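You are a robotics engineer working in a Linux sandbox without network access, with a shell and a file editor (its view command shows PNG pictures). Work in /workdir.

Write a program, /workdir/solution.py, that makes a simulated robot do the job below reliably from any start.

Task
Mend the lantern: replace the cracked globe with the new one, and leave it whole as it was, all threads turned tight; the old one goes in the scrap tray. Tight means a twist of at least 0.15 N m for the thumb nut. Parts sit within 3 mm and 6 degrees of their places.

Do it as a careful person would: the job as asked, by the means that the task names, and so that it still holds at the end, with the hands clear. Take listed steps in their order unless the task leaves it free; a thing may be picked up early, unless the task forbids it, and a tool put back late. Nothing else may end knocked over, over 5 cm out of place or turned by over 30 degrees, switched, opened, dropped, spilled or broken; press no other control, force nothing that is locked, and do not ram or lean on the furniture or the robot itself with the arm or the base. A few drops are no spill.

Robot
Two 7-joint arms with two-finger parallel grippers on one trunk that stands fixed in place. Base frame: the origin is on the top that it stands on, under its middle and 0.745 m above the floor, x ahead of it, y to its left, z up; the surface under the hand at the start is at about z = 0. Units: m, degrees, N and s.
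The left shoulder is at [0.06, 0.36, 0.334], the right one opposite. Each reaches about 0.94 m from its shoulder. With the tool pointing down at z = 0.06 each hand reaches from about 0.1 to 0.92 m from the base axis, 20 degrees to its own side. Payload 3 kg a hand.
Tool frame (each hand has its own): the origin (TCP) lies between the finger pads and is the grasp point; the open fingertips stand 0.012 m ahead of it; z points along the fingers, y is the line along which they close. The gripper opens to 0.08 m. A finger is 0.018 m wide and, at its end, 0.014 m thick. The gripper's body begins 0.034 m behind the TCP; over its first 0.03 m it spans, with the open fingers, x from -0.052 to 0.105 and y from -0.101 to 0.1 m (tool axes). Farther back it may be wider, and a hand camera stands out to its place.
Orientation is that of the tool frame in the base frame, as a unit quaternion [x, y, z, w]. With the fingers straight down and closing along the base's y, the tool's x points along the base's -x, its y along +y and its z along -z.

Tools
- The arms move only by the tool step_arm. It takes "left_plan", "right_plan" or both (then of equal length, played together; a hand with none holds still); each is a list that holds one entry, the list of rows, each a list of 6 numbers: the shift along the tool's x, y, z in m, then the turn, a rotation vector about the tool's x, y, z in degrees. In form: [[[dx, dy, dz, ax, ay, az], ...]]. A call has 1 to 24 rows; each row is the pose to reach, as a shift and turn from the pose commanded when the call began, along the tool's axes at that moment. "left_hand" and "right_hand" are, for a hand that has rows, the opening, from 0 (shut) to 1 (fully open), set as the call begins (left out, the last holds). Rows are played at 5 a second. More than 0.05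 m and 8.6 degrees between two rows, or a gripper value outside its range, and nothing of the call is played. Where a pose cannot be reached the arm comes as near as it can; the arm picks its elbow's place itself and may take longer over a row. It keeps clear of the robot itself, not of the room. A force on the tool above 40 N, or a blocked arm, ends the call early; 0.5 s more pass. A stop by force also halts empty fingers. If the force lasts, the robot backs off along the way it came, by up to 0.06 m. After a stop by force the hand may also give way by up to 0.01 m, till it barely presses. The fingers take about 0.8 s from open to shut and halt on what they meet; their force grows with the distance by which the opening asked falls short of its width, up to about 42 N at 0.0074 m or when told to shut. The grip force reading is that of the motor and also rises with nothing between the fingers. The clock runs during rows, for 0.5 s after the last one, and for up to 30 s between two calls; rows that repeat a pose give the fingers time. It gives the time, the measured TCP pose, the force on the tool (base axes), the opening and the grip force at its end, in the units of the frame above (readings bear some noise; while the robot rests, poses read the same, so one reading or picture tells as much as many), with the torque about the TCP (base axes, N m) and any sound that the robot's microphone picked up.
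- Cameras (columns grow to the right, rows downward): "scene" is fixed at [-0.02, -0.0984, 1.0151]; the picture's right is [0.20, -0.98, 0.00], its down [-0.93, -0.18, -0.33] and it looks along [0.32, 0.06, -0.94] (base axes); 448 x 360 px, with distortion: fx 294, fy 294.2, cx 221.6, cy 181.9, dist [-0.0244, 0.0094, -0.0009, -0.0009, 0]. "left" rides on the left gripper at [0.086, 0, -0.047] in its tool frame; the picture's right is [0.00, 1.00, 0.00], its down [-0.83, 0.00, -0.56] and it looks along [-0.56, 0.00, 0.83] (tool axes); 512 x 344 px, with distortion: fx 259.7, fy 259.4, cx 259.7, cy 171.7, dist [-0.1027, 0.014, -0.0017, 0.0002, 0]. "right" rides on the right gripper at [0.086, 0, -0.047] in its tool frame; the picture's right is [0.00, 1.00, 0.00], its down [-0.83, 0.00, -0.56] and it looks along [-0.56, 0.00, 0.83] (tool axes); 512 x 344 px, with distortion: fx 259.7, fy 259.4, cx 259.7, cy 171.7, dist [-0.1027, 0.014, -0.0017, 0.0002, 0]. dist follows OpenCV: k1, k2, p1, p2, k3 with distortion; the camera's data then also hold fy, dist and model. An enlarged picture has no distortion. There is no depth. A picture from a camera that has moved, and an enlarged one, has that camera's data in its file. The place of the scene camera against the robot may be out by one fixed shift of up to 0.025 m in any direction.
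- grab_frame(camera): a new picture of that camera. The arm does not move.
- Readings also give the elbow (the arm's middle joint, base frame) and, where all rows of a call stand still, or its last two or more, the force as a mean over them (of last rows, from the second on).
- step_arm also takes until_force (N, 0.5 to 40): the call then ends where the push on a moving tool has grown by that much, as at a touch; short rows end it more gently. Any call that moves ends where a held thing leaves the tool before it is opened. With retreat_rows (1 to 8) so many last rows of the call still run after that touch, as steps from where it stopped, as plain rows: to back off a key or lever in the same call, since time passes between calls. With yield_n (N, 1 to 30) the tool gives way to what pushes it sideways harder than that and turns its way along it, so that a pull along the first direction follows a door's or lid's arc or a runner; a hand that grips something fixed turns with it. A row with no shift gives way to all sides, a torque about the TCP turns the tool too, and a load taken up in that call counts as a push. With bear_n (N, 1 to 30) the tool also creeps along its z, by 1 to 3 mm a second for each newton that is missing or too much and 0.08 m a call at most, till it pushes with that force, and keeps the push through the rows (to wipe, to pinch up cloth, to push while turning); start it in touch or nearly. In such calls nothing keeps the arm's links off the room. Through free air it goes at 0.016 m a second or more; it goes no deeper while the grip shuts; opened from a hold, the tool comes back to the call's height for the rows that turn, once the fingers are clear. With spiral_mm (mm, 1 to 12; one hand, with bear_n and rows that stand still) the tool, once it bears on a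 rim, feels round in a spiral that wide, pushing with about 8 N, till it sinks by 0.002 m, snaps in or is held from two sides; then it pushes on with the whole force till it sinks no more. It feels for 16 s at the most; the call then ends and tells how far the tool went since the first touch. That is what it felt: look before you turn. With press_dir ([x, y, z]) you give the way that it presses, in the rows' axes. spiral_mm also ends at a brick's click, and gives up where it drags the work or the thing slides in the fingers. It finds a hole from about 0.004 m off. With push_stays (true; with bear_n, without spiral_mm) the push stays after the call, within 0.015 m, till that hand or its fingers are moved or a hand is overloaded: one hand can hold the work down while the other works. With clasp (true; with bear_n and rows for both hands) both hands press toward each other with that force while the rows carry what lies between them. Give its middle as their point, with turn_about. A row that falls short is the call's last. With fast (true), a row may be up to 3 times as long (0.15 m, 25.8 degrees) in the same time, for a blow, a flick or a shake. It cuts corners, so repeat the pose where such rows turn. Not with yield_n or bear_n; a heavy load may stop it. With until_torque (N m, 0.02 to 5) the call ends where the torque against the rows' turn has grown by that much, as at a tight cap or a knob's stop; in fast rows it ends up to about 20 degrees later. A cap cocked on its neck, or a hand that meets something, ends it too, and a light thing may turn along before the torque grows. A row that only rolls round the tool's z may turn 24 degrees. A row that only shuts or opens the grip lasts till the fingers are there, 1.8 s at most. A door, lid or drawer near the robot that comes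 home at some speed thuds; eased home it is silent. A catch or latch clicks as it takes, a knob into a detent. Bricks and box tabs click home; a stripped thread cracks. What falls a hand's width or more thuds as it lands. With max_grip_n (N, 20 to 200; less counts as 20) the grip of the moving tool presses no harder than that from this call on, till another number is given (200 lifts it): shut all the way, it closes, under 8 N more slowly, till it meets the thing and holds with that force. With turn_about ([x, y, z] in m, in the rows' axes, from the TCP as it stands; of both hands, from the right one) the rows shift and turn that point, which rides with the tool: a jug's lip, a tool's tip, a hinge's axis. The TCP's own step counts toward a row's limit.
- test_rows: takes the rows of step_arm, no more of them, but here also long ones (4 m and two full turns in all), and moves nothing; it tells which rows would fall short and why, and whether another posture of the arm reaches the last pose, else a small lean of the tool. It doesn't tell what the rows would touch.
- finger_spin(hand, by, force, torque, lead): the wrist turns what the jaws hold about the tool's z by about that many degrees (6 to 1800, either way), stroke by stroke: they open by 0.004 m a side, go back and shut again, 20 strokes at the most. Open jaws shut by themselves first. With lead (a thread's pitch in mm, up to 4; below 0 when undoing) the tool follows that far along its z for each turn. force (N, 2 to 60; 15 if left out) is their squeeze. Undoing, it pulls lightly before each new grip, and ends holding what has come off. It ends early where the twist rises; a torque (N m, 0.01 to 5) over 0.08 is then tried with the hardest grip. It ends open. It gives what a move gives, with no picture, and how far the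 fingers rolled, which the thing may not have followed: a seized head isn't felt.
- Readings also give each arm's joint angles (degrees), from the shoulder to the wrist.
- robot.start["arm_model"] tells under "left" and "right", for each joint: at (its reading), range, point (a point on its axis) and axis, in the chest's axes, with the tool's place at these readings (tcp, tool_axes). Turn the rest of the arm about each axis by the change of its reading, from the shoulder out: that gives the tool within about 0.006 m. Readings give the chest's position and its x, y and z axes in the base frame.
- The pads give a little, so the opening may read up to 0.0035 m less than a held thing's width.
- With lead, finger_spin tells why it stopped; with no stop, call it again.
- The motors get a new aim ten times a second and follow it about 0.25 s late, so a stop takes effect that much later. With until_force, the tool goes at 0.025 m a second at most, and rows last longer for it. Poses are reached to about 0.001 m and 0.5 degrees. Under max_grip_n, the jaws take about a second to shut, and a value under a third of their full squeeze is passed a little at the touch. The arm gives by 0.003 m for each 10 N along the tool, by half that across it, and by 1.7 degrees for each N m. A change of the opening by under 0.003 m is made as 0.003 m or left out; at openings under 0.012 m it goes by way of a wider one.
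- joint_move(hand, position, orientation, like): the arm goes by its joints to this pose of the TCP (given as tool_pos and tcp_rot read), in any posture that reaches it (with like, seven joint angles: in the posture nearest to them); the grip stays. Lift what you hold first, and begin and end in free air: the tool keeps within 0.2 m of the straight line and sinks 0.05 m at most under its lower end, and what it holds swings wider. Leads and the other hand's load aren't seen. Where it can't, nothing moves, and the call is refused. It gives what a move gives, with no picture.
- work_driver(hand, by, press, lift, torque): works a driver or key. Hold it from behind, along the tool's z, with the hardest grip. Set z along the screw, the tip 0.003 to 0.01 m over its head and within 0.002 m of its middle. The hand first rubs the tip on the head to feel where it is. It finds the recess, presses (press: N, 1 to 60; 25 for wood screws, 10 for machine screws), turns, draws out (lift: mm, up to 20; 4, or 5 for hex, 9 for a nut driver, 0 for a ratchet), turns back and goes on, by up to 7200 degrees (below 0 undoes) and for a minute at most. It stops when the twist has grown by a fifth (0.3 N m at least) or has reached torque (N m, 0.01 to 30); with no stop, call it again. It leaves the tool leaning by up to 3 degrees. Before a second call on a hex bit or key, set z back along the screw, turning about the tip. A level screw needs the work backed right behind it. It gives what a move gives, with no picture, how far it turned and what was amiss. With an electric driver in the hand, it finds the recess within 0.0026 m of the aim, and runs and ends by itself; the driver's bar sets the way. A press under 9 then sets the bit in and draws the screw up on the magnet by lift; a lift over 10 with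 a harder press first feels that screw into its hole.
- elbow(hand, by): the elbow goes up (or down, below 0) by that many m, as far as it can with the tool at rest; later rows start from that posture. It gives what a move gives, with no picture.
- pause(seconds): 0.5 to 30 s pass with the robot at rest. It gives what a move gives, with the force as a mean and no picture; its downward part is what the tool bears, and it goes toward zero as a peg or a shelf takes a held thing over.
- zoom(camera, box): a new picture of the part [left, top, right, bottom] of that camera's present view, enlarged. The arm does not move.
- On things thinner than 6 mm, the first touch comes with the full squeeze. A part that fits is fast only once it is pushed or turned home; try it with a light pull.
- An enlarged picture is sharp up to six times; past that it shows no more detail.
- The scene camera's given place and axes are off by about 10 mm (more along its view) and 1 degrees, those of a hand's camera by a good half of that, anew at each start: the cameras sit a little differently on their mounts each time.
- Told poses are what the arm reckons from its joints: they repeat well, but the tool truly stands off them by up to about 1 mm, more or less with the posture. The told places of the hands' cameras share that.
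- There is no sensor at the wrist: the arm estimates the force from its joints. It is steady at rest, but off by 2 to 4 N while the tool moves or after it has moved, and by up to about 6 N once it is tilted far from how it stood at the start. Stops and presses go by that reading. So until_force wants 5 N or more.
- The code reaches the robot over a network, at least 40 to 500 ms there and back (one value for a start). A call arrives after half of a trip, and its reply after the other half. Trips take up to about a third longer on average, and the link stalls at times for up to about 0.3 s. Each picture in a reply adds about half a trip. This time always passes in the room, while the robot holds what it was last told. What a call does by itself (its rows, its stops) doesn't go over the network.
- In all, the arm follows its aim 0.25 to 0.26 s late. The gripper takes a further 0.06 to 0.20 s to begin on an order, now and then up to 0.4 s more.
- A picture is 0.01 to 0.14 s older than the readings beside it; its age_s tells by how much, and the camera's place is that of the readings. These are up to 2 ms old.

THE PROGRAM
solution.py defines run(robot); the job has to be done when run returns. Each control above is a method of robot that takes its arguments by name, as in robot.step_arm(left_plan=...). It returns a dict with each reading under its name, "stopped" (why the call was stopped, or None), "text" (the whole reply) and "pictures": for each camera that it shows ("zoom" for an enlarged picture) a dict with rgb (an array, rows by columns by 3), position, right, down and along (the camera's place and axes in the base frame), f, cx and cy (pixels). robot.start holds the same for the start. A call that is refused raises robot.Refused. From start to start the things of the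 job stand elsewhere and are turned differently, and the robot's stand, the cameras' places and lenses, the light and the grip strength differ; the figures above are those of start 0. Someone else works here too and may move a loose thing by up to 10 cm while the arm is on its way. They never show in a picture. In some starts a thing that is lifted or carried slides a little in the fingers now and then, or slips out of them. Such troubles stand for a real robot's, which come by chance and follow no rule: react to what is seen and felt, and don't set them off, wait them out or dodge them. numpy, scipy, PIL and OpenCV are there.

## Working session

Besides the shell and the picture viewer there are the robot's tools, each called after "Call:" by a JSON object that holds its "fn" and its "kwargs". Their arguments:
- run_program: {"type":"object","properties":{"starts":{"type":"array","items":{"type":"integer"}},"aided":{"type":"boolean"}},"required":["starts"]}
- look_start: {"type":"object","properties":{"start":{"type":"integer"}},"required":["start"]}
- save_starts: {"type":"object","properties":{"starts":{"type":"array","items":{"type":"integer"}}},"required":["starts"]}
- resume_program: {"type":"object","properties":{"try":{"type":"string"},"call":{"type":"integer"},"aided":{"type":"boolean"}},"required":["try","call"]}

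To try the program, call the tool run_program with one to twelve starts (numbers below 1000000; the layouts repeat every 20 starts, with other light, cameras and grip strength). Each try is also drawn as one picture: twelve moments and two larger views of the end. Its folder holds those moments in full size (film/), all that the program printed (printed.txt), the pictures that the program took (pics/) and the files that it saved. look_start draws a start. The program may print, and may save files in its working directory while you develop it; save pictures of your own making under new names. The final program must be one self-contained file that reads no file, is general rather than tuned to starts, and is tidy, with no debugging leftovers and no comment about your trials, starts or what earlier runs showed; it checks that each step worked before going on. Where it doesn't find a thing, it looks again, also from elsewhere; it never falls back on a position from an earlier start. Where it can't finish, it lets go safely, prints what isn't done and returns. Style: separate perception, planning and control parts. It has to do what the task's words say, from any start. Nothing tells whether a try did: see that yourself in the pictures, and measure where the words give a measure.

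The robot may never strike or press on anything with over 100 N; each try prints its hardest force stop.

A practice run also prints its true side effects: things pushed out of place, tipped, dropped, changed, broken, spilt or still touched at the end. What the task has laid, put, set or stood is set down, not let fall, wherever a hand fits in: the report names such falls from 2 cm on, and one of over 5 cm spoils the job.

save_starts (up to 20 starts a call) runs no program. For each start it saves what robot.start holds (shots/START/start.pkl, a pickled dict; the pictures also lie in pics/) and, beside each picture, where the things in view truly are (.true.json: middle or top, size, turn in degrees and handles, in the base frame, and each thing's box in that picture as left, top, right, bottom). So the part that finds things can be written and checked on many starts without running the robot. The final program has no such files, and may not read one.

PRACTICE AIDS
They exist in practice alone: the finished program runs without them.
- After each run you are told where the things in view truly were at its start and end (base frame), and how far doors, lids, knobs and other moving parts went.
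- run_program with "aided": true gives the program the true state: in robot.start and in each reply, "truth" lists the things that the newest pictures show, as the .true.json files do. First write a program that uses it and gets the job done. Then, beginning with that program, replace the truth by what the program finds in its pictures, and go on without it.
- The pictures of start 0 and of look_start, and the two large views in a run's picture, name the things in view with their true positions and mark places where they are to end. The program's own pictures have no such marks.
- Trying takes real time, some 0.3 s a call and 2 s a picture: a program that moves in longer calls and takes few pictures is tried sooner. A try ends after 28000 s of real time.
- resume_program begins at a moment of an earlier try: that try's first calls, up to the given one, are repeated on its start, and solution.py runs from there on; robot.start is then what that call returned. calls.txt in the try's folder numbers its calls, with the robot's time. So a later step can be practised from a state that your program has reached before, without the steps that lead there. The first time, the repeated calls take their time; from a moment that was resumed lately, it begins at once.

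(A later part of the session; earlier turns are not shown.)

```bash
cd /workdir && ls && wc -l src/*
```

```text
__pycache__
build.sh
candidate_039.py
dev
final.sh
mont.py
montage.py
my
pics
proven_028.py
proven_039.py
runs
shots
solution.py
src
src_old
src_v1
src_v2
src_v3
start0
  114 src/00_head.py
  286 src/10_view.py
   79 src/12_shapes.py
  160 src/15_find.py
  157 src/20_plan.py
  210 src/30_arm.py
  743 src/40_job.py
 1749 total
```

```bash
cd /workdir && cat src/40_job.py
```

```text
# ======================================================================================
# The job
# ======================================================================================

SPIN_GRIP = 0.0055          # TCP over a nut's top while it is turned
SPIN_OPENING = 0.032
TWIST_STEP = 6.0            # between two looks while a nut is tightened
FINGER_TIGHT = 0.38         # N m, about the most that the fingers can give
STILL_FAST = 6.2            # N, a pull that no free part needs, and that is less than the lantern's weight


class Bench:
    """Looking at, fetching and setting down the things on the table."""

    def __init__(self, robot):
        self.arms = [Arm(robot, name) for name in ("left", "right")]
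        self.nuts = [Part("thumb nut", NUT, "brass", x, NUT_TOP) for x in POSTS]
        self.hood = Part("hood", HOOD, "paint", 0, HOOD_TOP)
        self.old = Part("cracked globe", GLOBE, "brass", 0, GLOBE_TOP)
        self.new = Part("new globe", GLOBE, "white", 0, GLOBE_TOP)
        self.parts = self.nuts + [self.hood, self.old, self.new]
        self.lantern = Lantern(self.nuts + [self.hood, self.old])
        self.arm = self.table = self.scrap = self.idle_turn = self.trouble = None
        self.surveys = 0
        self.failed = []        # (xy, yaw) at which a part could not be taken or set down

    # ---- arms ----

    @property
    def other_arm(self):
        return next(arm for arm in self.arms if arm is not self.arm)

    def use(self, arm, work):
        """Makes an arm the working one, and turns the other's shoulder narrow side on to the work."""
        idle = next(one for one in self.arms if one is not arm)
        turn = float(np.clip(10 - idle.side * idle.azimuth(np.asarray(work)), 10, 55))
        if not self.arm:
            for one in self.arms:
                one.rise(0.39)
        elif arm is not self.arm:
            self.withdraw()
        if arm is not self.arm or (abs(turn - self.idle_turn) > 10 and length(work[:2] - idle.shoulder) < 0.33):
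            idle.posture([turn, -15, -turn - 55, 110, 0, 75, -45])
            self.idle_turn = turn
        if arm is not self.arm:
            arm.posture([5, -30, 0, 125, 0, 115, 0])
            self.arm = arm
        if arm.wood is None:
            arm.wood = table_colour([arm.look()])
        if self.lantern.pose and not arm.mount.proven:
            self.search_lantern()

    def withdraw(self):
        position = np.array([0.32, 0.08 * self.arm.side, 0.4])
        self.arm.travel(position, nearest_yaw(self.arm, position, self.arm.yaw), height=self.clear_height())

    def arm_for(self, places):
        """The arm that suits some places best; the working one unless it is cramped."""
        return max(self.arms, key=lambda arm: min(reach_margin(arm, places), 0.025) + 0.005 * (arm is self.arm))

    def clear_height(self):
        """The TCP height at which the hand, with what it holds, passes over everything."""
        return max(CLEAR, (HOOD_TOP if self.hood in self.lantern.parts else STUD_TOP) + 0.022 + self.arm.hang)

    def obstacles(self, but):
        loose = [part for part in self.parts if part.pose is not None and part is not but]
        found = [Obstacle(part.pose.position[:2], part.kind.radius, part.pose.position[2]) for part in loose]
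        for x, radius, top in [(0, TANK_RADIUS, TANK_TOP), (0, DOME_RADIUS, HOOD_TOP)] + [(x, NUT_RADIUS, HOOD_TOP) for x in POSTS]:
            found.append(Obstacle(self.lantern.pose.carry([x, 0, 0])[:2], radius, top))
        if self.old.pose is None and but is not self.old and self.scrap is not None:
            found.append(Obstacle(self.scrap[0], 0.04, GLOBE_HEIGHT + TRAY_FLOOR))
        return found

    # ---- looking ----

    def look_round(self):
        """Surveys the whole table, each time from other places."""
        arm, views = self.arm, []
        ahead, aside, yaw = ((0.35, 0.0, 0), (0.36, -0.05, 15), (0.38, 0.04, -15))[self.surveys % 3]
        self.surveys += 1
        across = sorted((0.33, 0.06, -0.2), key=lambda y: abs(arm.side * y - arm.aim[1]))
        for y in sorted(across, reverse=across[0] > 0):
            arm.travel(np.array([ahead, arm.side * (y + aside), 0.45]), arm.side * yaw, 30, height=self.clear_height())
            DBG["tag"] = "survey"  # DEBUG
            views.append(arm.look())
            if arm.held:
                views[-1].block(arm.held.hull(arm.pose @ arm.held.in_hand))
        arm.wood = table_colour(views)
        survey = Survey(views, arm.wood)
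        self.table, self.scrap = Table(survey), survey.scrap_tray() or self.scrap
        for one in self.arms:
            one.table = self.table
        return survey

    def hover(self, point, yaws, above, back=0.02, pitch=0.0):
        """Goes to look at a point, with the first of the yaws that is in reach. Returns whether one was."""
        arm = self.arm
        for yaw in yaws:
            position = viewpoint(arm, point, yaw, above, back)
            room = self.table.stand_gap(hand_points(position, yaw, pitch))
            if room > 0.004 and arm.reaches(arm.route(position, yaw, pitch, self.clear_height())):
                arm.travel(position, yaw, pitch, self.clear_height())
                return True
        return False

    def calibrate(self, sighting, guess):
        """Learns how the camera sits on the hand from more views of the lantern. Returns the lantern's pose, or None."""
        arm, sightings = self.arm, [sighting]
        guess, misfit = arm.mount.learn(sightings, guess)
        yaw = usable_yaws(arm, guess.position, guess.yaw + 90, 180, 55)[0]
        side = 1 if yaw < arm.yaw else -1
        for turn, pitch in ((50, 0), (0, 15), (-50, 0), (-25, 0), (0, 0), (25, 0)):
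            if len(sightings) < 4 and self.hover(at(guess.position, NUT_TOP), [yaw + side * turn], 0.056, 0.01 + 0.003 * pitch, pitch):
                DBG["tag"] = "calibrate"  # DEBUG
                view = arm.look(guess.carry(np.concatenate([circle(point, 0.015) for point in sighting.points[::10]])))
                found = sight(view, sighting.shape, guess, 0.015, 0.005, 3, 1.0, sighting.covers)
                if found.good:
                    sightings.append(found)
                    guess, misfit = arm.mount.learn(sightings, guess)
                log("calibrate", round(found.support, 2), arm.mount.error, guess.position, guess.yaw, misfit)  # DEBUG
        arm.mount.proven = len(sightings) > 2 and misfit < 0.0007
        return guess if arm.mount.proven else None

    def see_lantern(self, view, reach=0.008, turn=6.0):
        """Updates the lantern's pose from a view. Returns whether it was found."""
        lantern, part = self.lantern, self.arm.held
        shape, covers = lantern.model()
        if part:
            covers.append((part.shape, lantern.pose.inverse() @ view.carrier @ part.in_hand))
        guess = upright(at(lantern.pose.position, 0), lantern.pose.yaw)
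        found = sight(view, shape, guess, reach, 0.0, turn, covers=covers)
        debug_sight("lantern", found, self.arm)  # DEBUG
        if found.good:
            lantern.pose = upright(found.position, found.pose.yaw)
        return found.good

    def inspect_lantern(self, xy):
        """Looks for the lantern near xy, whichever way it is turned. Returns whether it was found."""
        arm, lantern = self.arm, self.lantern
        if not self.hover(at(xy, NUT_TOP), usable_yaws(arm, xy), 0.14):
            return False
        DBG["tag"] = "find"  # DEBUG
        view, (shape, covers), yaw = arm.look(), lantern.model(), lantern.pose.yaw if lantern.pose else 0.0
        rise, lean = (0.0, 0.15) if arm.mount.proven else (0.015, 1.5)
        ends_differ = sum(nut in lantern.parts for nut in self.nuts) == 1
        found = max((sight(view, shape, upright(at(xy, 0), yaw + turn), 0.03, rise, 90, lean, covers)
                     for turn in (0, 180)[:1 + ends_differ]), key=lambda sighting: sighting.support)
        debug_sight("lantern?", found, arm)  # DEBUG
        pose = upright(at(found.position, 0), found.pose.yaw) if found.good else None
        if pose and not arm.mount.proven:
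            pose = self.calibrate(found, pose)
        lantern.pose = pose or lantern.pose
        return pose is not None

    def search_lantern(self):
        """Looks for the lantern where it last was, and then all over the table."""
        if self.lantern.pose and self.inspect_lantern(self.lantern.pose.position[:2]):
            return
        if not any(self.inspect_lantern(xy) for xy in self.look_round().lanterns()):
            raise Trouble("the lantern was not found")

    def overlook_lantern(self, turn, yaw=None):
        """A close look at the lantern, which may have swung round a post by turn. Returns whether it was found."""
        arm, pose = self.arm, self.lantern.pose
        yaw = nearest_yaw(arm, pose.position, pose.yaw + 90, 180) if yaw is None else yaw
        above = self.clear_height() + 0.006 - NUT_TOP
        arm.travel(viewpoint(arm, at(pose.position, NUT_TOP), yaw, above), yaw, height=self.clear_height() - 0.015)
        DBG["tag"] = "overview"  # DEBUG
        return self.see_lantern(arm.look(), 0.008 + POSTS[0] * math.radians(turn), turn)

    def find_lantern(self, turn=9.0, yaw=None):
        if not self.overlook_lantern(turn, yaw):
            self.search_lantern()
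            if not self.overlook_lantern(4.0):
                raise Trouble("the lantern is not where it just was")

    def see_part(self, part, guess, reach, turn=4.0, rise=0.004, lean=0.15):
        """A close look at an upright part. Returns its pose, or None."""
        covers = []
        if length((guess.position - self.lantern.pose.position)[:2]) < TANK_RADIUS:
            covers = [(BASE_SHAPE, guess.inverse() @ self.lantern.pose)]
        DBG["tag"] = "part"  # DEBUG
        view = self.arm.look(part.hull(guess, reach + 0.003))
        found = sight(view, part.shape, guess, reach, rise, 0 if part.kind.round else turn, lean, covers)
        debug_sight(part.name, found, self.arm)  # DEBUG
        return upright(found.position, found.pose.yaw) if found.good and found.distinct else None

    def see_on_lantern(self, part):
        """Looks whether a part that was let go over its place is on the lantern. Returns its pose there, or None."""
        lantern = self.lantern
        seat = lantern.pose @ upright(part.seat)
        self.arm.travel(seat.position + UP * 0.055, self.work_yaw(part), height=seat.position[2] + 0.055)
        pose = (self.see_part(part, lantern.place(part), 0.003)
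                or self.see_part(part, seat @ upright(UP * 0.008), 0.008, 12, 0.009, 3.0))
        lantern.parts = [other for other in lantern.parts if other is not part] + [part] * bool(pose)
        if pose:
            part.pose, part.rise = None, max(pose.position[2] - seat.position[2], 0.0)
        else:
            part.pose, part.yaw = upright(at(seat.position, part.kind.height)), None
        return pose

    def inspect_part(self, part, guess):
        """Looks for a loose part near a guess. Returns whether it was found."""
        xy = guess.position[:2]
        self.use(self.arm_for([xy]), xy)
        yaws = sorted(usable_yaws(self.arm, xy), key=lambda yaw: part.yaw is not None and abs(yaw - part.yaw))
        pose = self.hover(at(xy, CLEAR), yaws, 0, 0.01) and self.see_part(part, guess, 0.02, 90)
        if not pose or abs(pose.position[2] - part.kind.height - TRAY_FLOOR / 2) > 0.006:
            return False
        part.pose = pose
        return True

    def likely_places(self, part, survey):
        if part is self.new:
            return survey.white_globes()
        radius = min(part.kind.radius, DOME_RADIUS)
        others = self.obstacles(part)
        places = [xy for xy in survey.blobs(part.material, 0.6 * part.kind.height, radius)
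                  if all(length(xy - other.xy) > 0.8 * other.radius for other in others)]
        return sorted(places, key=lambda xy: length(xy - part.pose.position[:2]))

    def find_part(self, part):
        """Looks at a loose part from above; where it is not in its place, all over the table."""
        if part.pose is not None and self.inspect_part(part, part.pose):
            return
        for xy in self.likely_places(part, self.look_round()):
            if self.inspect_part(part, upright(at(xy, part.kind.height), part.pose.yaw if part.pose else 0.0)):
                return
        raise Trouble(f"the {part.name} was not found")

    def see_held(self, view):
        """Updates how the held part sits in the fingers."""
        part = self.arm.held
        found = sight_held(view, part)
        debug_sight("held " + part.name, found, self.arm, view.carrier.inverse() @ found.pose)  # DEBUG
        if not found.good:
            raise Trouble(f"the {part.name} is not as it was in the fingers")
        part.in_hand = view.carrier.inverse() @ found.pose
        return found.pose

    # ---- picking up and setting down ----

    def gets_to(self, position, yaw, pitch=0.0, swing=0.0):
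        """Whether the tool gets down to a pose and can swing there."""
        arm, height = self.arm, self.clear_height()
        goals = arm.route(at(position, height), yaw, pitch, height)
        goals += [arm.goal(at(position, z), yaw, pitch) for z in np.linspace(height, position[2], 15)]
        return arm.reaches(goals + [arm.goal(position - UP * 0.006, yaw + turn, pitch) for turn in (-swing, swing)])

    def work_yaw(self, part, swing=0.0):
        """The yaw for a part's place on the lantern: the fingers close along the posts' line on the hood, else across it."""
        top = self.lantern.place(part).position
        for yaw in usable_yaws(self.arm, top, self.lantern.pose.yaw + 90 * (part is self.hood), 180, swing + 10):
            if self.gets_to(grip_position(part.kind, top), yaw, 0.0, swing):
                return yaw
        raise Trouble(f"the place of the {part.name} is out of reach")

    def loose_grip(self, part):
        """The yaw and pitch at which to take a loose part, or None. Grips that it can be fitted with come first."""
        arm, kind, pose = self.arm, part.kind, part.pose
        yaws, ranked = usable_yaws(arm, pose.position, 0.0 if kind.round else pose.yaw + 90), []
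        for pitch in (0.0, -LEAN, LEAN):
            for cost, yaw in self.table.grips(arm, kind, pose.position, yaws, pitch, self.obstacles(part)):
                cost += 0.4 * bool(pitch) + abs(yaw - (arm.yaw if part.yaw is None else part.yaw)) / 1000
                cost += 0.3 * sum(length(xy - pose.position[:2]) < 0.015 and abs(wrap(yaw - tried, 180)) < 45 for xy, tried in self.failed)
                if not kind.round:
                    same_way_round = usable_yaws(arm, self.lantern.pose.position, yaw + self.lantern.pose.yaw - pose.yaw, 360)
                    cost += 0.6 * (abs(wrap(yaw - pose.yaw - 90, 180)) > 15) + 0.3 * (not same_way_round)
                ranked.append((cost, yaw, pitch))
        for _, yaw, pitch in sorted(ranked):
< truncated lines 273-448 >
..."
        guess = self.lantern.place(nut)
        DBG["tag"] = "nut"  # DEBUG
        view = self.arm.look(circle(guess.position, NUT_RADIUS + reach + 0.002))
        found = sight(view, NUT_FACE, guess, reach, 0.002)
        if not found.good:
            raise Trouble("a nut is not where it just was")
        self.lantern.pose = upright(self.lantern.pose.position + at(found.position - guess.position, 0), self.lantern.pose.yaw)
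        rise = found.position[2] - self.seated.setdefault(nut, found.position[2])
        nut.rise += (rise - nut.rise) * (0.35 if abs(rise - nut.rise) < 0.0006 else 1)
        log("nut", self.nuts.index(nut), round(found.support, 2), found.position, "rise", round(rise * 1000, 2), round(nut.rise * 1000, 2), "tool", np.round(self.arm.pose.inverse().carry(found.position) * 1000, 1), "yaw", round(self.arm.yaw), self.arm.force, self.arm.reply["clock"])  # DEBUG
        return found.position

    def face_nut(self, nut):
        """Readies an arm for work on a nut, and returns the yaw in the middle of its strokes."""
        if self.arm.held:
            self.park()
        for _ in range(2):
            place = self.lantern.place(nut).position
            self.use(self.arm_for([place]), place)
            self.find_lantern()
            if self.arm is self.arm_for([self.lantern.place(nut).position]):
                break
        return self.work_yaw(nut, 48)

    def square(self, yaw):
        return yaw + wrap(self.lantern.pose.yaw - yaw, 180)

    def straddle(self, nut, yaw):
        """From above: brings the open fingers down on either side of a nut."""
        arm = self.arm
        top = self.lantern.place(nut).position
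        arm.travel(top + UP * 0.035, yaw, height=top[2] + 0.035, opening=SPIN_OPENING, max_grip_n=NUT.squeeze)
        arm.lower(top + UP * SPIN_GRIP)

    def stroke(self, nut, top, turn, shift):
        """Grips a nut and turns it by some degrees, while the tool also makes a small shift."""
        arm = self.arm
        arm.centre_on(top + UP * SPIN_GRIP)
        before = arm.pose.position  # DEBUG
        arm.go(arm.goal(arm.aim + shift + UP * THREAD_PITCH * turn / 360, arm.yaw + turn), turn=23, wait=3, opening=0.0)
        log("      stroke", round(turn), "off", np.round((before - top) * 1000, 1), "shift", np.round(shift * 1000, 1), "moved", np.round((arm.pose.position - before) * 1000, 1), arm.force, arm.gap)  # DEBUG
        if not arm.holds(nut):
            raise Trouble("the fingers do not turn the nut")
        nut.rise = float(np.clip(nut.rise + THREAD_PITCH * turn / 360, 0, THREAD_LENGTH))

    def spin(self, nut, sense, goal, extra=0):
        """Turns a nut up (sense 1) or down (-1) till its rise has passed the goal, and then by some extra strokes."""
        middle, stalled = self.face_nut(nut), 0
        arm, home = self.arm, self.lantern.place(nut).position
        while stalled < 2:
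            first, middle = nut.rise, self.square(middle)
            self.straddle(nut, middle - sense * half_stroke(nut.rise))
            for count in range(9):
                top, left = self.see_nut(nut, 0.004), 360 * sense * (goal - nut.rise) / THREAD_PITCH
                if left < 15:
                    extra -= 1
                    if extra < 0:
                        return
                turn = sense * min(sense * (middle - arm.yaw) + half_stroke(nut.rise), left if sense < 0 else 180)
                if nut.rise < THREAD_LENGTH - THREAD_PITCH / 2:
                    shift = limited(0.2 * at(home - top, 0), 0.0006)    # keeps the lantern from walking off
                else:
                    shift = -0.0007 * UP * (sense < 0)                  # helps the thread to take
                self.stroke(nut, top, turn, shift)
                back = middle - sense * half_stroke(nut.rise) if count < 8 else arm.yaw
                arm.go(arm.goal(top + UP * (SPIN_GRIP + THREAD_PITCH * turn / 360), back), turn=23, wait=2, settle=1, opening=SPIN_OPENING)
                arm.trim()
            self.find_lantern(15.0, arm.yaw)
            stalled += sense * (nut.rise - first) < 0.0008
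        raise Trouble("a nut does not follow its thread")

    def turn_in(self, nut):
        """One stroke down the thread. A nut that has come back on its stud may lock if it is undone at once."""
        self.straddle(nut, self.face_nut(nut) + 30)
        self.stroke(nut, self.see_nut(nut, 0.004), -60, -0.0007 * UP)
        self.arm.grip(SPIN_OPENING)

    def take_off_nut(self, nut):
        if nut in self.lantern.parts:
            if nut.rise > THREAD_LENGTH - THREAD_PITCH:
                self.turn_in(nut)
            self.spin(nut, 1, THREAD_LENGTH - 0.0003, extra=3)
        self.put_aside(nut)

    def turned_along(self):
        """While a nut is gripped: looks whether the lantern has left its yaw."""
        pose, (shape, covers) = self.lantern.pose, self.lantern.model((NUT, HOOD))
        DBG["tag"] = "along"  # DEBUG
        found = sight(self.arm.look(), shape, pose, 0.008, 0.0, 8.0, 0.7, covers)
        log("      along", round(found.support, 2), round(wrap(pose.yaw - found.pose.yaw), 1), round(found.pose.tilt, 1))  # DEBUG
        return found.support < 0.4 or wrap(pose.yaw - found.pose.yaw) > 3 or found.pose.tilt > 2

    def twist_step(self):
        self.arm.go(self.arm.goal(yaw=self.arm.yaw - TWIST_STEP), turn=TWIST_STEP)
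        return self.arm.twist

    def firm_stroke(self, nut, middle):
        """Turns a nut down step by step, till it is hard to turn or the lantern turns along. Returns by how much.

        The hand bears on the nut, so that the lantern stands firm; the twist counts from what the same steps read in the air.
        """
        arm, top = self.arm, self.lantern.place(nut).position
        arm.travel(top + UP * 0.035, middle + 30 + 4 * TWIST_STEP, height=top[2] + 0.035)
        idle = np.mean([self.twist_step() for _ in range(4)])
        self.straddle(nut, middle + 30)
        top = self.see_nut(nut, 0.004)
        arm.centre_on(top + UP * SPIN_GRIP)
        arm.grip(0.0)
        if not arm.holds(nut):
            raise Trouble("the fingers do not turn the nut")
        inward = limited(at(arm.shoulder - top[:2], 0), 0.0006) + limited(at(self.lantern.pose.position - top, 0), 0.0004)
        arm.go(arm.goal(arm.aim + inward - UP * 0.003), step=0.002)
        twists = [0.0]
        while arm.yaw > middle - 29:
            twists.append(self.twist_step() - idle)
            nut.twist = max(nut.twist, np.mean(twists[-2:]))
            log("      firm", round(twists[-1], 2), "turned 0", arm.force, arm.pose.position, arm.gap); show(arm, "thumb nut", "lantern base")  # DEBUG
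            if nut.twist > FINGER_TIGHT or self.turned_along():
                break
        arm.grip(SPIN_OPENING)
        log("release", "idle", round(idle, 2))  # DEBUG
        return middle + 30 - arm.yaw

    def tighten(self, nut):
        """Tight is a twist well over the measure; or one over it, at which the lantern turns along or the fingers slip."""
        middle, left = self.face_nut(nut), 300 + 360 * nut.rise / THREAD_PITCH
        while left > 0:
            before = self.lantern.pose.yaw
            left -= max(self.firm_stroke(nut, self.square(middle)), 20)
            self.find_lantern(15.0, self.arm.yaw)
            stuck = wrap(before - self.lantern.pose.yaw) > 2.5 or left <= 0
            log("twist", stuck, nut.twist, nut.rise); show(self.arm, "thumb nut", "lantern base")  # DEBUG
            if nut.rise > 0.0005:
                nut.twist = 0.0
            elif nut.twist > (TIGHT if stuck else FINGER_TIGHT):
                print(f"A nut is tight, at about {nut.twist:.2f} N m.")
                return
        raise Trouble("a nut does not get tight")

    # ---- parts off and on ----

    def put_aside(self, part):
        if part in self.lantern.parts or self.arm.held is part:
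            if self.arm.held is not part:
                self.fetch(part, self.lantern.place(part).position)
            self.park()
        else:
            self.find_part(part)

    def scrap_spots(self):
        """Places in the scrap tray, as (xy, yaw), the best first."""
        arm, (middle, side) = self.arm, self.scrap
        spots = []
        for along, across in itertools.product((0, -0.03, 0.03), (0, -0.02, 0.02)):
            xy = middle + along * heading(side) + across * heading(side + 90)
            top = at(xy, TRAY_FLOOR + GLOBE_HEIGHT)
            ranked = self.table.grips(arm, GLOBE, top, usable_yaws(arm, xy), pitch_in_hand(self.old), self.obstacles(self.old))
            spots += [(cost + 2 * length(xy - middle) + 3 * crampedness(arm, xy), xy, yaw) for cost, yaw in ranked[:4]]
        return [spot[1:] for spot in sorted(spots, key=lambda spot: spot[0])]

    def scrapped(self):
        """Looks whether the cracked globe already stands in the scrap tray."""
        if self.old.pose is None or self.scrap is None:
            return False
        self.find_part(self.old)
        offset = upright(at(self.scrap[0], 0), self.scrap[1]).inverse().carry(self.old.pose.position)[:2]
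        return bool(np.all(np.abs(offset) < SCRAP_SIZE / 2 - GLOBE_RADIUS))

    def scrap_old_globe(self):
        if self.scrapped():
            return
        if self.old not in self.lantern.parts:
            self.look_round()
        for _ in range(3):
            if self.scrap is not None:
                self.fetch(self.old, self.scrap[0])
                self.use(self.arm, self.scrap[0])
                if self.set_down(self.scrap_spots(), TRAY_FLOOR, "grey"):
                    return
            self.look_round()
        raise Trouble("the scrap tray was not found")

    def line_up(self, part, yaw, above):
        """Brings the held part straight above its place on the lantern, with both in view. Returns the yaw."""
        arm = self.arm
        for count in range(4):
            if not part.kind.round:
                yaw += wrap(self.lantern.pose.yaw - yaw_in_hand(part) - yaw, 180)
            position, yaw, pitch = carrying_pose(part, self.lantern.place(part).position + UP * above, yaw)
            if count and length(position - arm.pose.position) < 0.002 and abs(pitch - arm.pitch) < 1.2 and abs(yaw - arm.yaw) < 1.2:
                arm.centre_on(position, yaw, pitch)
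                return yaw
            if askew(part):
                break
            if arm.aim[2] > position[2] + 0.02:
                arm.travel(at(position, arm.aim[2]), yaw, pitch, step=0.03)
                arm.lower(position)
            arm.centre_on(position, yaw, pitch)
            DBG["tag"] = "lineup"  # DEBUG
            view = arm.look()
            self.see_held(view)
            if not self.see_lantern(view, 0.003, 2.0):
                raise Trouble("the lantern is not where it just was")
        arm.rise(self.clear_height())
        self.park()
        raise Trouble(f"the {part.name} could not be lined up")

    def sits(self, part):
        """Looks whether a part that was set on the lantern is in its place."""
        place = self.lantern.pose.carry(part.seat + UP * THREAD_LENGTH * (part.kind is NUT))
        pose = self.see_on_lantern(part)
        return bool(pose) and length(pose.position - place) < 0.0022

    def fit(self, part):
        """Sets a part in its place on the lantern."""
        if part in self.lantern.parts and self.sits(part):
            return
        self.fetch(part, self.lantern.place(part).position)
        part.rise = THREAD_LENGTH * (part.kind is NUT)
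        self.find_lantern()
        arm, yaw = self.arm, self.work_yaw(part)
        if part is self.hood:   # the same way round as it was, if the wrist can
            yaws = usable_yaws(arm, self.lantern.pose.position, self.lantern.pose.yaw - yaw_in_hand(part), 360)
            yaw = next((one for one in yaws if self.gets_to(self.lantern.place(part).position, one)), yaw)
        if part.kind is GLOBE:
            yaw = self.line_up(part, yaw, STUD_TOP + 0.015 + GLOBE_HEIGHT - GLOBE_TOP)
        yaw = self.line_up(part, yaw, part.kind.hover)
        if part is self.hood:
            arm.lower(arm.aim - UP * 0.012)
        self.bring_down(self.lantern.place(part).position, yaw, (-0.002, 0.0015))
        self.let_go()
        self.lantern.parts.append(part)
        if not self.sits(part):
            raise Trouble(f"the {part.name} does not sit in its place")

    def put_on_nut(self, nut):
        if nut not in self.lantern.parts or nut.rise > THREAD_LENGTH - THREAD_PITCH / 2:
            self.fit(nut)
        self.spin(nut, -1, 0.0004)

    def leave(self):
        if self.arm.held:
            self.park()
        self.withdraw()

    def give_up(self):
        """With no place found for the held part: lowers it till it rests on what lies below, and lets it go."""
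        if self.arm.held:
            self.arm.touch_down(self.arm.held.kind.height)
            self.let_go()
        self.arm.escape(CLEAR)

    def steps(self):
        first, second = self.nuts
        return [("find the lantern and the new globe", self.begin),
                ("take off the first nut", lambda: self.take_off_nut(first)),
                ("take off the second nut", lambda: self.take_off_nut(second)),
                ("take off the hood", lambda: self.put_aside(self.hood)),
                ("put the cracked globe in the scrap tray", self.scrap_old_globe),
                ("put in the new globe", lambda: self.fit(self.new)),
                ("put on the hood", lambda: self.fit(self.hood)),
                ("screw on the first nut", lambda: self.put_on_nut(first)),
                ("screw on the second nut", lambda: self.put_on_nut(second)),
                ("tighten the second nut", lambda: self.tighten(second)),
                ("tighten the first nut", lambda: self.tighten(first)),
                ("take the hands away", self.leave)]


def attempt(job, robot, step, tries=6):
    """Runs a step till it works. Returns whether it did."""
    for _ in range(tries):
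        try:
            if job.trouble and job.arm:
                job.recover()
            step()
            return True
        except (Trouble, robot.Refused, ValueError, cv2.error) as trouble:
            print(f"Trouble: {trouble}")
            log("TROUBLE", trouble, job.arm.reply["clock"], "" if isinstance(trouble, Trouble) else __import__("traceback").format_exc()); show(job.arm)  # DEBUG
            job.trouble = trouble
    return False


def run(robot):
    job = Job(robot)
    job = debug_resume(robot) or job  # DEBUG
    steps = job.steps()
    for index, (name, step) in enumerate(steps):
        if debug_step(job, index, name): continue  # DEBUG
        if not attempt(job, robot, step):
            if job.arm and not attempt(job, robot, job.leave, 2):
                attempt(job, robot, job.give_up, 2)
            print("Not done: " + "; ".join(name for name, _ in steps[index:]))
            return
    print("The lantern is mended.")
```

```bash
cd /workdir && sed -n 270,452p src/40_job.py
```

```text
                    cost += 0.6 * (abs(wrap(yaw - pose.yaw - 90, 180)) > 15) + 0.3 * (not same_way_round)
                ranked.append((cost, yaw, pitch))
        for _, yaw, pitch in sorted(ranked):
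            if self.gets_to(grip_position(kind, pose.position, pitch), yaw, pitch):
                return yaw, pitch
        return None

    def pick_up(self, part, guess, yaw, pitch=0.0):
        arm, kind = self.arm, part.kind
        arm.travel(at(guess.position, CLEAR), yaw, pitch, CLEAR, opening=kind.opening)
        arm.lower(guess.position + UP * 0.035)
        pose = self.see_part(part, guess, 0.005)
        if pose is None:
            raise Trouble(f"the {part.name} is not where it just was")
        arm.centre_on(pose.position + UP * 0.03, yaw if kind.round else yaw + wrap(pose.yaw - guess.yaw, 180))
        arm.lower(grip_position(kind, pose.position, pitch))
        arm.centre_on(grip_position(kind, pose.position, pitch))
        part.in_hand = arm.pose.inverse() @ pose
        arm.grip(0.0, max_grip_n=kind.squeeze)
        if not arm.holds(part):
            raise Trouble(f"the fingers missed the {part.name}")
        before, start = arm.force, arm.aim
        if kind is NUT and part in self.lantern.parts and DBG.get("alarms"): before = before + UP * DBG["alarms"].pop(0)  # DEBUG
        for height in (0.006, 0.009):
            arm.go(arm.goal(start + UP * height), step=0.003, settle=1)
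            log("pull", part.name, arm.force - before, arm.gap)  # DEBUG
            if (before - arm.force)[2] > STILL_FAST:
                arm.go(arm.goal(start), step=0.003, settle=1)
                part.rise = min(part.rise, THREAD_LENGTH - THREAD_PITCH / 2)
                raise Trouble(f"the {part.name} does not come off")
        arm.held, part.pose = part, None
        if part in self.lantern.parts:
            self.lantern.parts.remove(part)
        arm.go(arm.goal(start + UP * 0.025), step=0.008)
        arm.rise(self.clear_height())

    def bring_down(self, top, yaw, tolerance):
        """Lowers the held part, which hangs just above its place, till it rests with its top at a position."""
        arm, part = self.arm, self.arm.held
        for _ in range(4):
            before = arm.pose.position[2]
            bears = arm.touch_down(carrying_pose(part, top, yaw)[0][2])
            DBG["tag"] = "down"  # DEBUG
            over = self.see_held(arm.look()).position[2] - top[2]
            log("down", part.name, bears, round(over * 1000, 1), arm.force)  # DEBUG
            if bears and tolerance[0] < over < tolerance[1]:
                return
            if over < tolerance[0] or before - arm.pose.position[2] < 0.0003:
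                break
        raise Trouble(f"the {part.name} does not rest in its place")

    def let_go(self):
        arm, part = self.arm, self.arm.held
        pose = arm.pose @ part.in_hand
        arm.held = None
        arm.grip(part.kind.opening)
        return upright(pose.position, pose.yaw)

    def set_down(self, spots, floor, material):
        """Sets the held part on the first of the spots (xy, yaw) that is in reach and that the camera shows to be bare."""
        arm, part = self.arm, self.arm.held
        for xy, yaw in sorted(spots, key=lambda spot: sum(length(spot[0] - tried) < 0.025 for tried, _ in self.failed)):
            top = at(xy, floor + part.kind.height)
            position, yaw, pitch = carrying_pose(part, top, yaw)
            if not self.gets_to(position, yaw, pitch):
                continue
            self.failed.append((xy, yaw))
            arm.travel(at(position, self.clear_height()), yaw, pitch, self.clear_height(), step=0.03)
            DBG["tag"] = "spot"  # DEBUG
            view = arm.look()
            view.block(part.hull(self.see_held(view)))
            share = share_of(view, arm.wood, material, at(xy, floor), part.kind.radius + 0.012)
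            log("spot", xy, yaw, share)  # DEBUG
            if share is not None and share < 0.85:
                return False
            arm.centre_on(*carrying_pose(part, at(xy, (view.carrier @ part.in_hand).position[2]), yaw), tolerance=0.003)
            arm.lower(carrying_pose(part, top + UP * 0.011, yaw)[0])
            self.bring_down(top, yaw, (-0.003, TRAY_FLOOR + 0.002))
            part.pose, part.yaw = self.let_go(), yaw
            self.failed.pop()
            arm.rise(top[2] + 0.05)
            pose = self.see_part(part, part.pose, 0.005)
            arm.rise(CLEAR)
            if pose is None:
                raise Trouble(f"the {part.name} does not stand where it was set down")
            part.pose = pose
            return True
        return False

    def park(self, arms=()):
        """Sets the held part down on the table, in reach of the working arm and of the given ones."""
        part = self.arm.held
        for _ in range(3):
            home = self.lantern.pose.position[:2]
            obstacles = self.obstacles(part) + [Obstacle(home, TANK_RADIUS + 0.02, HOOD_TOP)]   # it may walk a little
            if self.hood in self.lantern.parts:
                reserved = self.table.resting_spots([self.arm], HOOD, 0.0, home, obstacles)[:1]
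                obstacles += [Obstacle(xy, HOOD.radius + 0.01, HOOD_HEIGHT) for xy, _ in reserved]
            spots = self.table.resting_spots([self.arm, *arms], part.kind, pitch_in_hand(part), home, obstacles)
            if self.set_down(spots, 0.0, "floor"):
                return
            self.look_round()
        raise Trouble(f"there is no room for the {part.name}")

    def fetch(self, part, goal):
        """Gets a part straight into the hand of an arm that reaches the goal; where need be, by way of the table."""
        for _ in range(4):
            if self.arm.held and self.arm.held is not part:
                self.park()
            if part in self.lantern.parts:
                place = self.lantern.place(part).position
                self.use(self.arm_for([place, goal]), place)
                self.find_lantern()
                self.pick_up(part, self.lantern.place(part), self.work_yaw(part))
            elif not self.arm.held:
                self.take_loose(part, goal)
            if reach_margin(self.arm, [goal]) < 0:
                self.park([self.other_arm])
            elif askew(part):
                self.park()
            else:
                return
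        raise Trouble(f"there is no good hold on the {part.name}")

    def take_loose(self, part, goal):
        if part.pose is None:
            self.find_part(part)
        for _ in range(2):
            xy = part.pose.position[:2]
            arm = self.arm_for([xy, goal])
            self.use(arm if reach_margin(arm, [xy, goal]) > 0 else self.arm_for([xy]), xy)
            self.find_part(part)
            if length(part.pose.position[:2] - xy) < 0.02:
                break
        xy, grip = part.pose.position[:2], self.loose_grip(part)
        if grip is None and reach_margin(self.other_arm, [xy]) > -0.02:
            self.use(self.other_arm, xy)
            grip = self.loose_grip(part)
        if grip is None:
            raise Trouble(f"there is no room to take the {part.name}")
        log("grip", part.name, xy, grip)  # DEBUG
        self.failed.append((xy, grip[0]))
        self.pick_up(part, part.pose, *grip)
        self.failed.pop()

    def recover(self):
        """After a trouble: gets the hand back into free air, and notes where a lost part may be."""
        arm, part, slipped = self.arm, self.arm.held, isinstance(self.trouble, Slip)
        self.trouble = None
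        if slipped:
            arm.held, part.pose, part.yaw = None, upright(at(arm.pose.position, part.kind.height)), None
        elif not part and arm.gap > 0.01:
            arm.grip(arm.gap + 0.008)
        arm.escape(self.clear_height())
        if slipped:
            arm.grip(part.kind.opening)
            if length((part.pose.position - self.lantern.place(part).position)[:2]) < 0.02:
                self.see_on_lantern(part)


class Job(Bench):
    """The steps of the repair. Each can be called again after a trouble, and goes on from where things stand."""

    def __init__(self, robot):
        super().__init__(robot)
        self.seated = {}        # for each nut, the height at which the camera saw its top while it was tight

    def begin(self):
        self.use(self.arms[0], [0.3, 0.0])
        self.search_lantern()
        places = self.table.survey.white_globes() or self.look_round().white_globes()
        if not places:
            raise Trouble("the new globe was not found")
        self.new.pose = upright(at(places[0], GLOBE_HEIGHT + TRAY_FLOOR))

    # ---- nuts on their posts ----

    def see_nut(self, nut, reach):
        """Looks at a nut between the fingers. Updates its height and the lantern's place, and returns its top."""
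        guess = self.lantern.place(nut)
        DBG["tag"] = "nut"  # DEBUG
        view = self.arm.look(circle(guess.position, NUT_RADIUS + reach + 0.002))
        found = sight(view, NUT_FACE, guess, reach, 0.002)
```

```bash
cd /workdir && cat dev/tr.sh; ls runs/041_start406; grep -n "STEP\|TROUBLE" runs/041_start406/log.txt | cut -c1-200
```

```text
#!/bin/bash
# tr.sh RUN [before] [after] [pattern]: log round each trouble
grep -v '^nut\|  stroke\|  firm\|  along\|as much as was asked' runs/$1/log.txt | sed 's/ t0//g; s/lan base/L/; s/thub nut/N/g; s/lan hood/H/; s/newglobe/G/; s/craglobe/C/; s/, / /g; s/left hand would fall short//; s/right hand would fall short//' | grep -B${2:-5} -A${3:-5} "${4:-TROUBLE}" | cut -c1-215
calls.txt
cp_1.pkl
cp_2.pkl
cp_3.pkl
cp_4.pkl
cp_5.pkl
cp_6.pkl
cp_7.pkl
cp_8.pkl
film
film.png
log.txt
pics
printed.txt
solution.py
views.pkl
8:STEP 1 take off the first nut 29.5 real 30
81:STEP 2 take off the second nut 281.7 real 392
154:STEP 3 take off the hood 535.5 real 778
166:STEP 4 put the cracked globe in the scrap tray 583.6 real 840
178:STEP 5 put in the new globe 637.6 real 917
198:STEP 6 put on the hood 730.4 real 1047
212:STEP 7 screw on the first nut 796.9 real 1136
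282:STEP 8 screw on the second nut 1044.5 real 1534
292:TROUBLE the lantern is not where it just was 1095.6 
297:TROUBLE the lantern is not where it just was 1110.5 
302:TROUBLE the lantern is not where it just was 1125.4 
368:TROUBLE the left arm was stopped: stopped in row 1 (left hand): the force on the tool passed its limit at 50 N (the readings are from after the stop); the commanded pose is now the measured one 13
375:TROUBLE a nut is not where it just was 1370.5 
386:TROUBLE a nut is not where it just was 1417.6 
```

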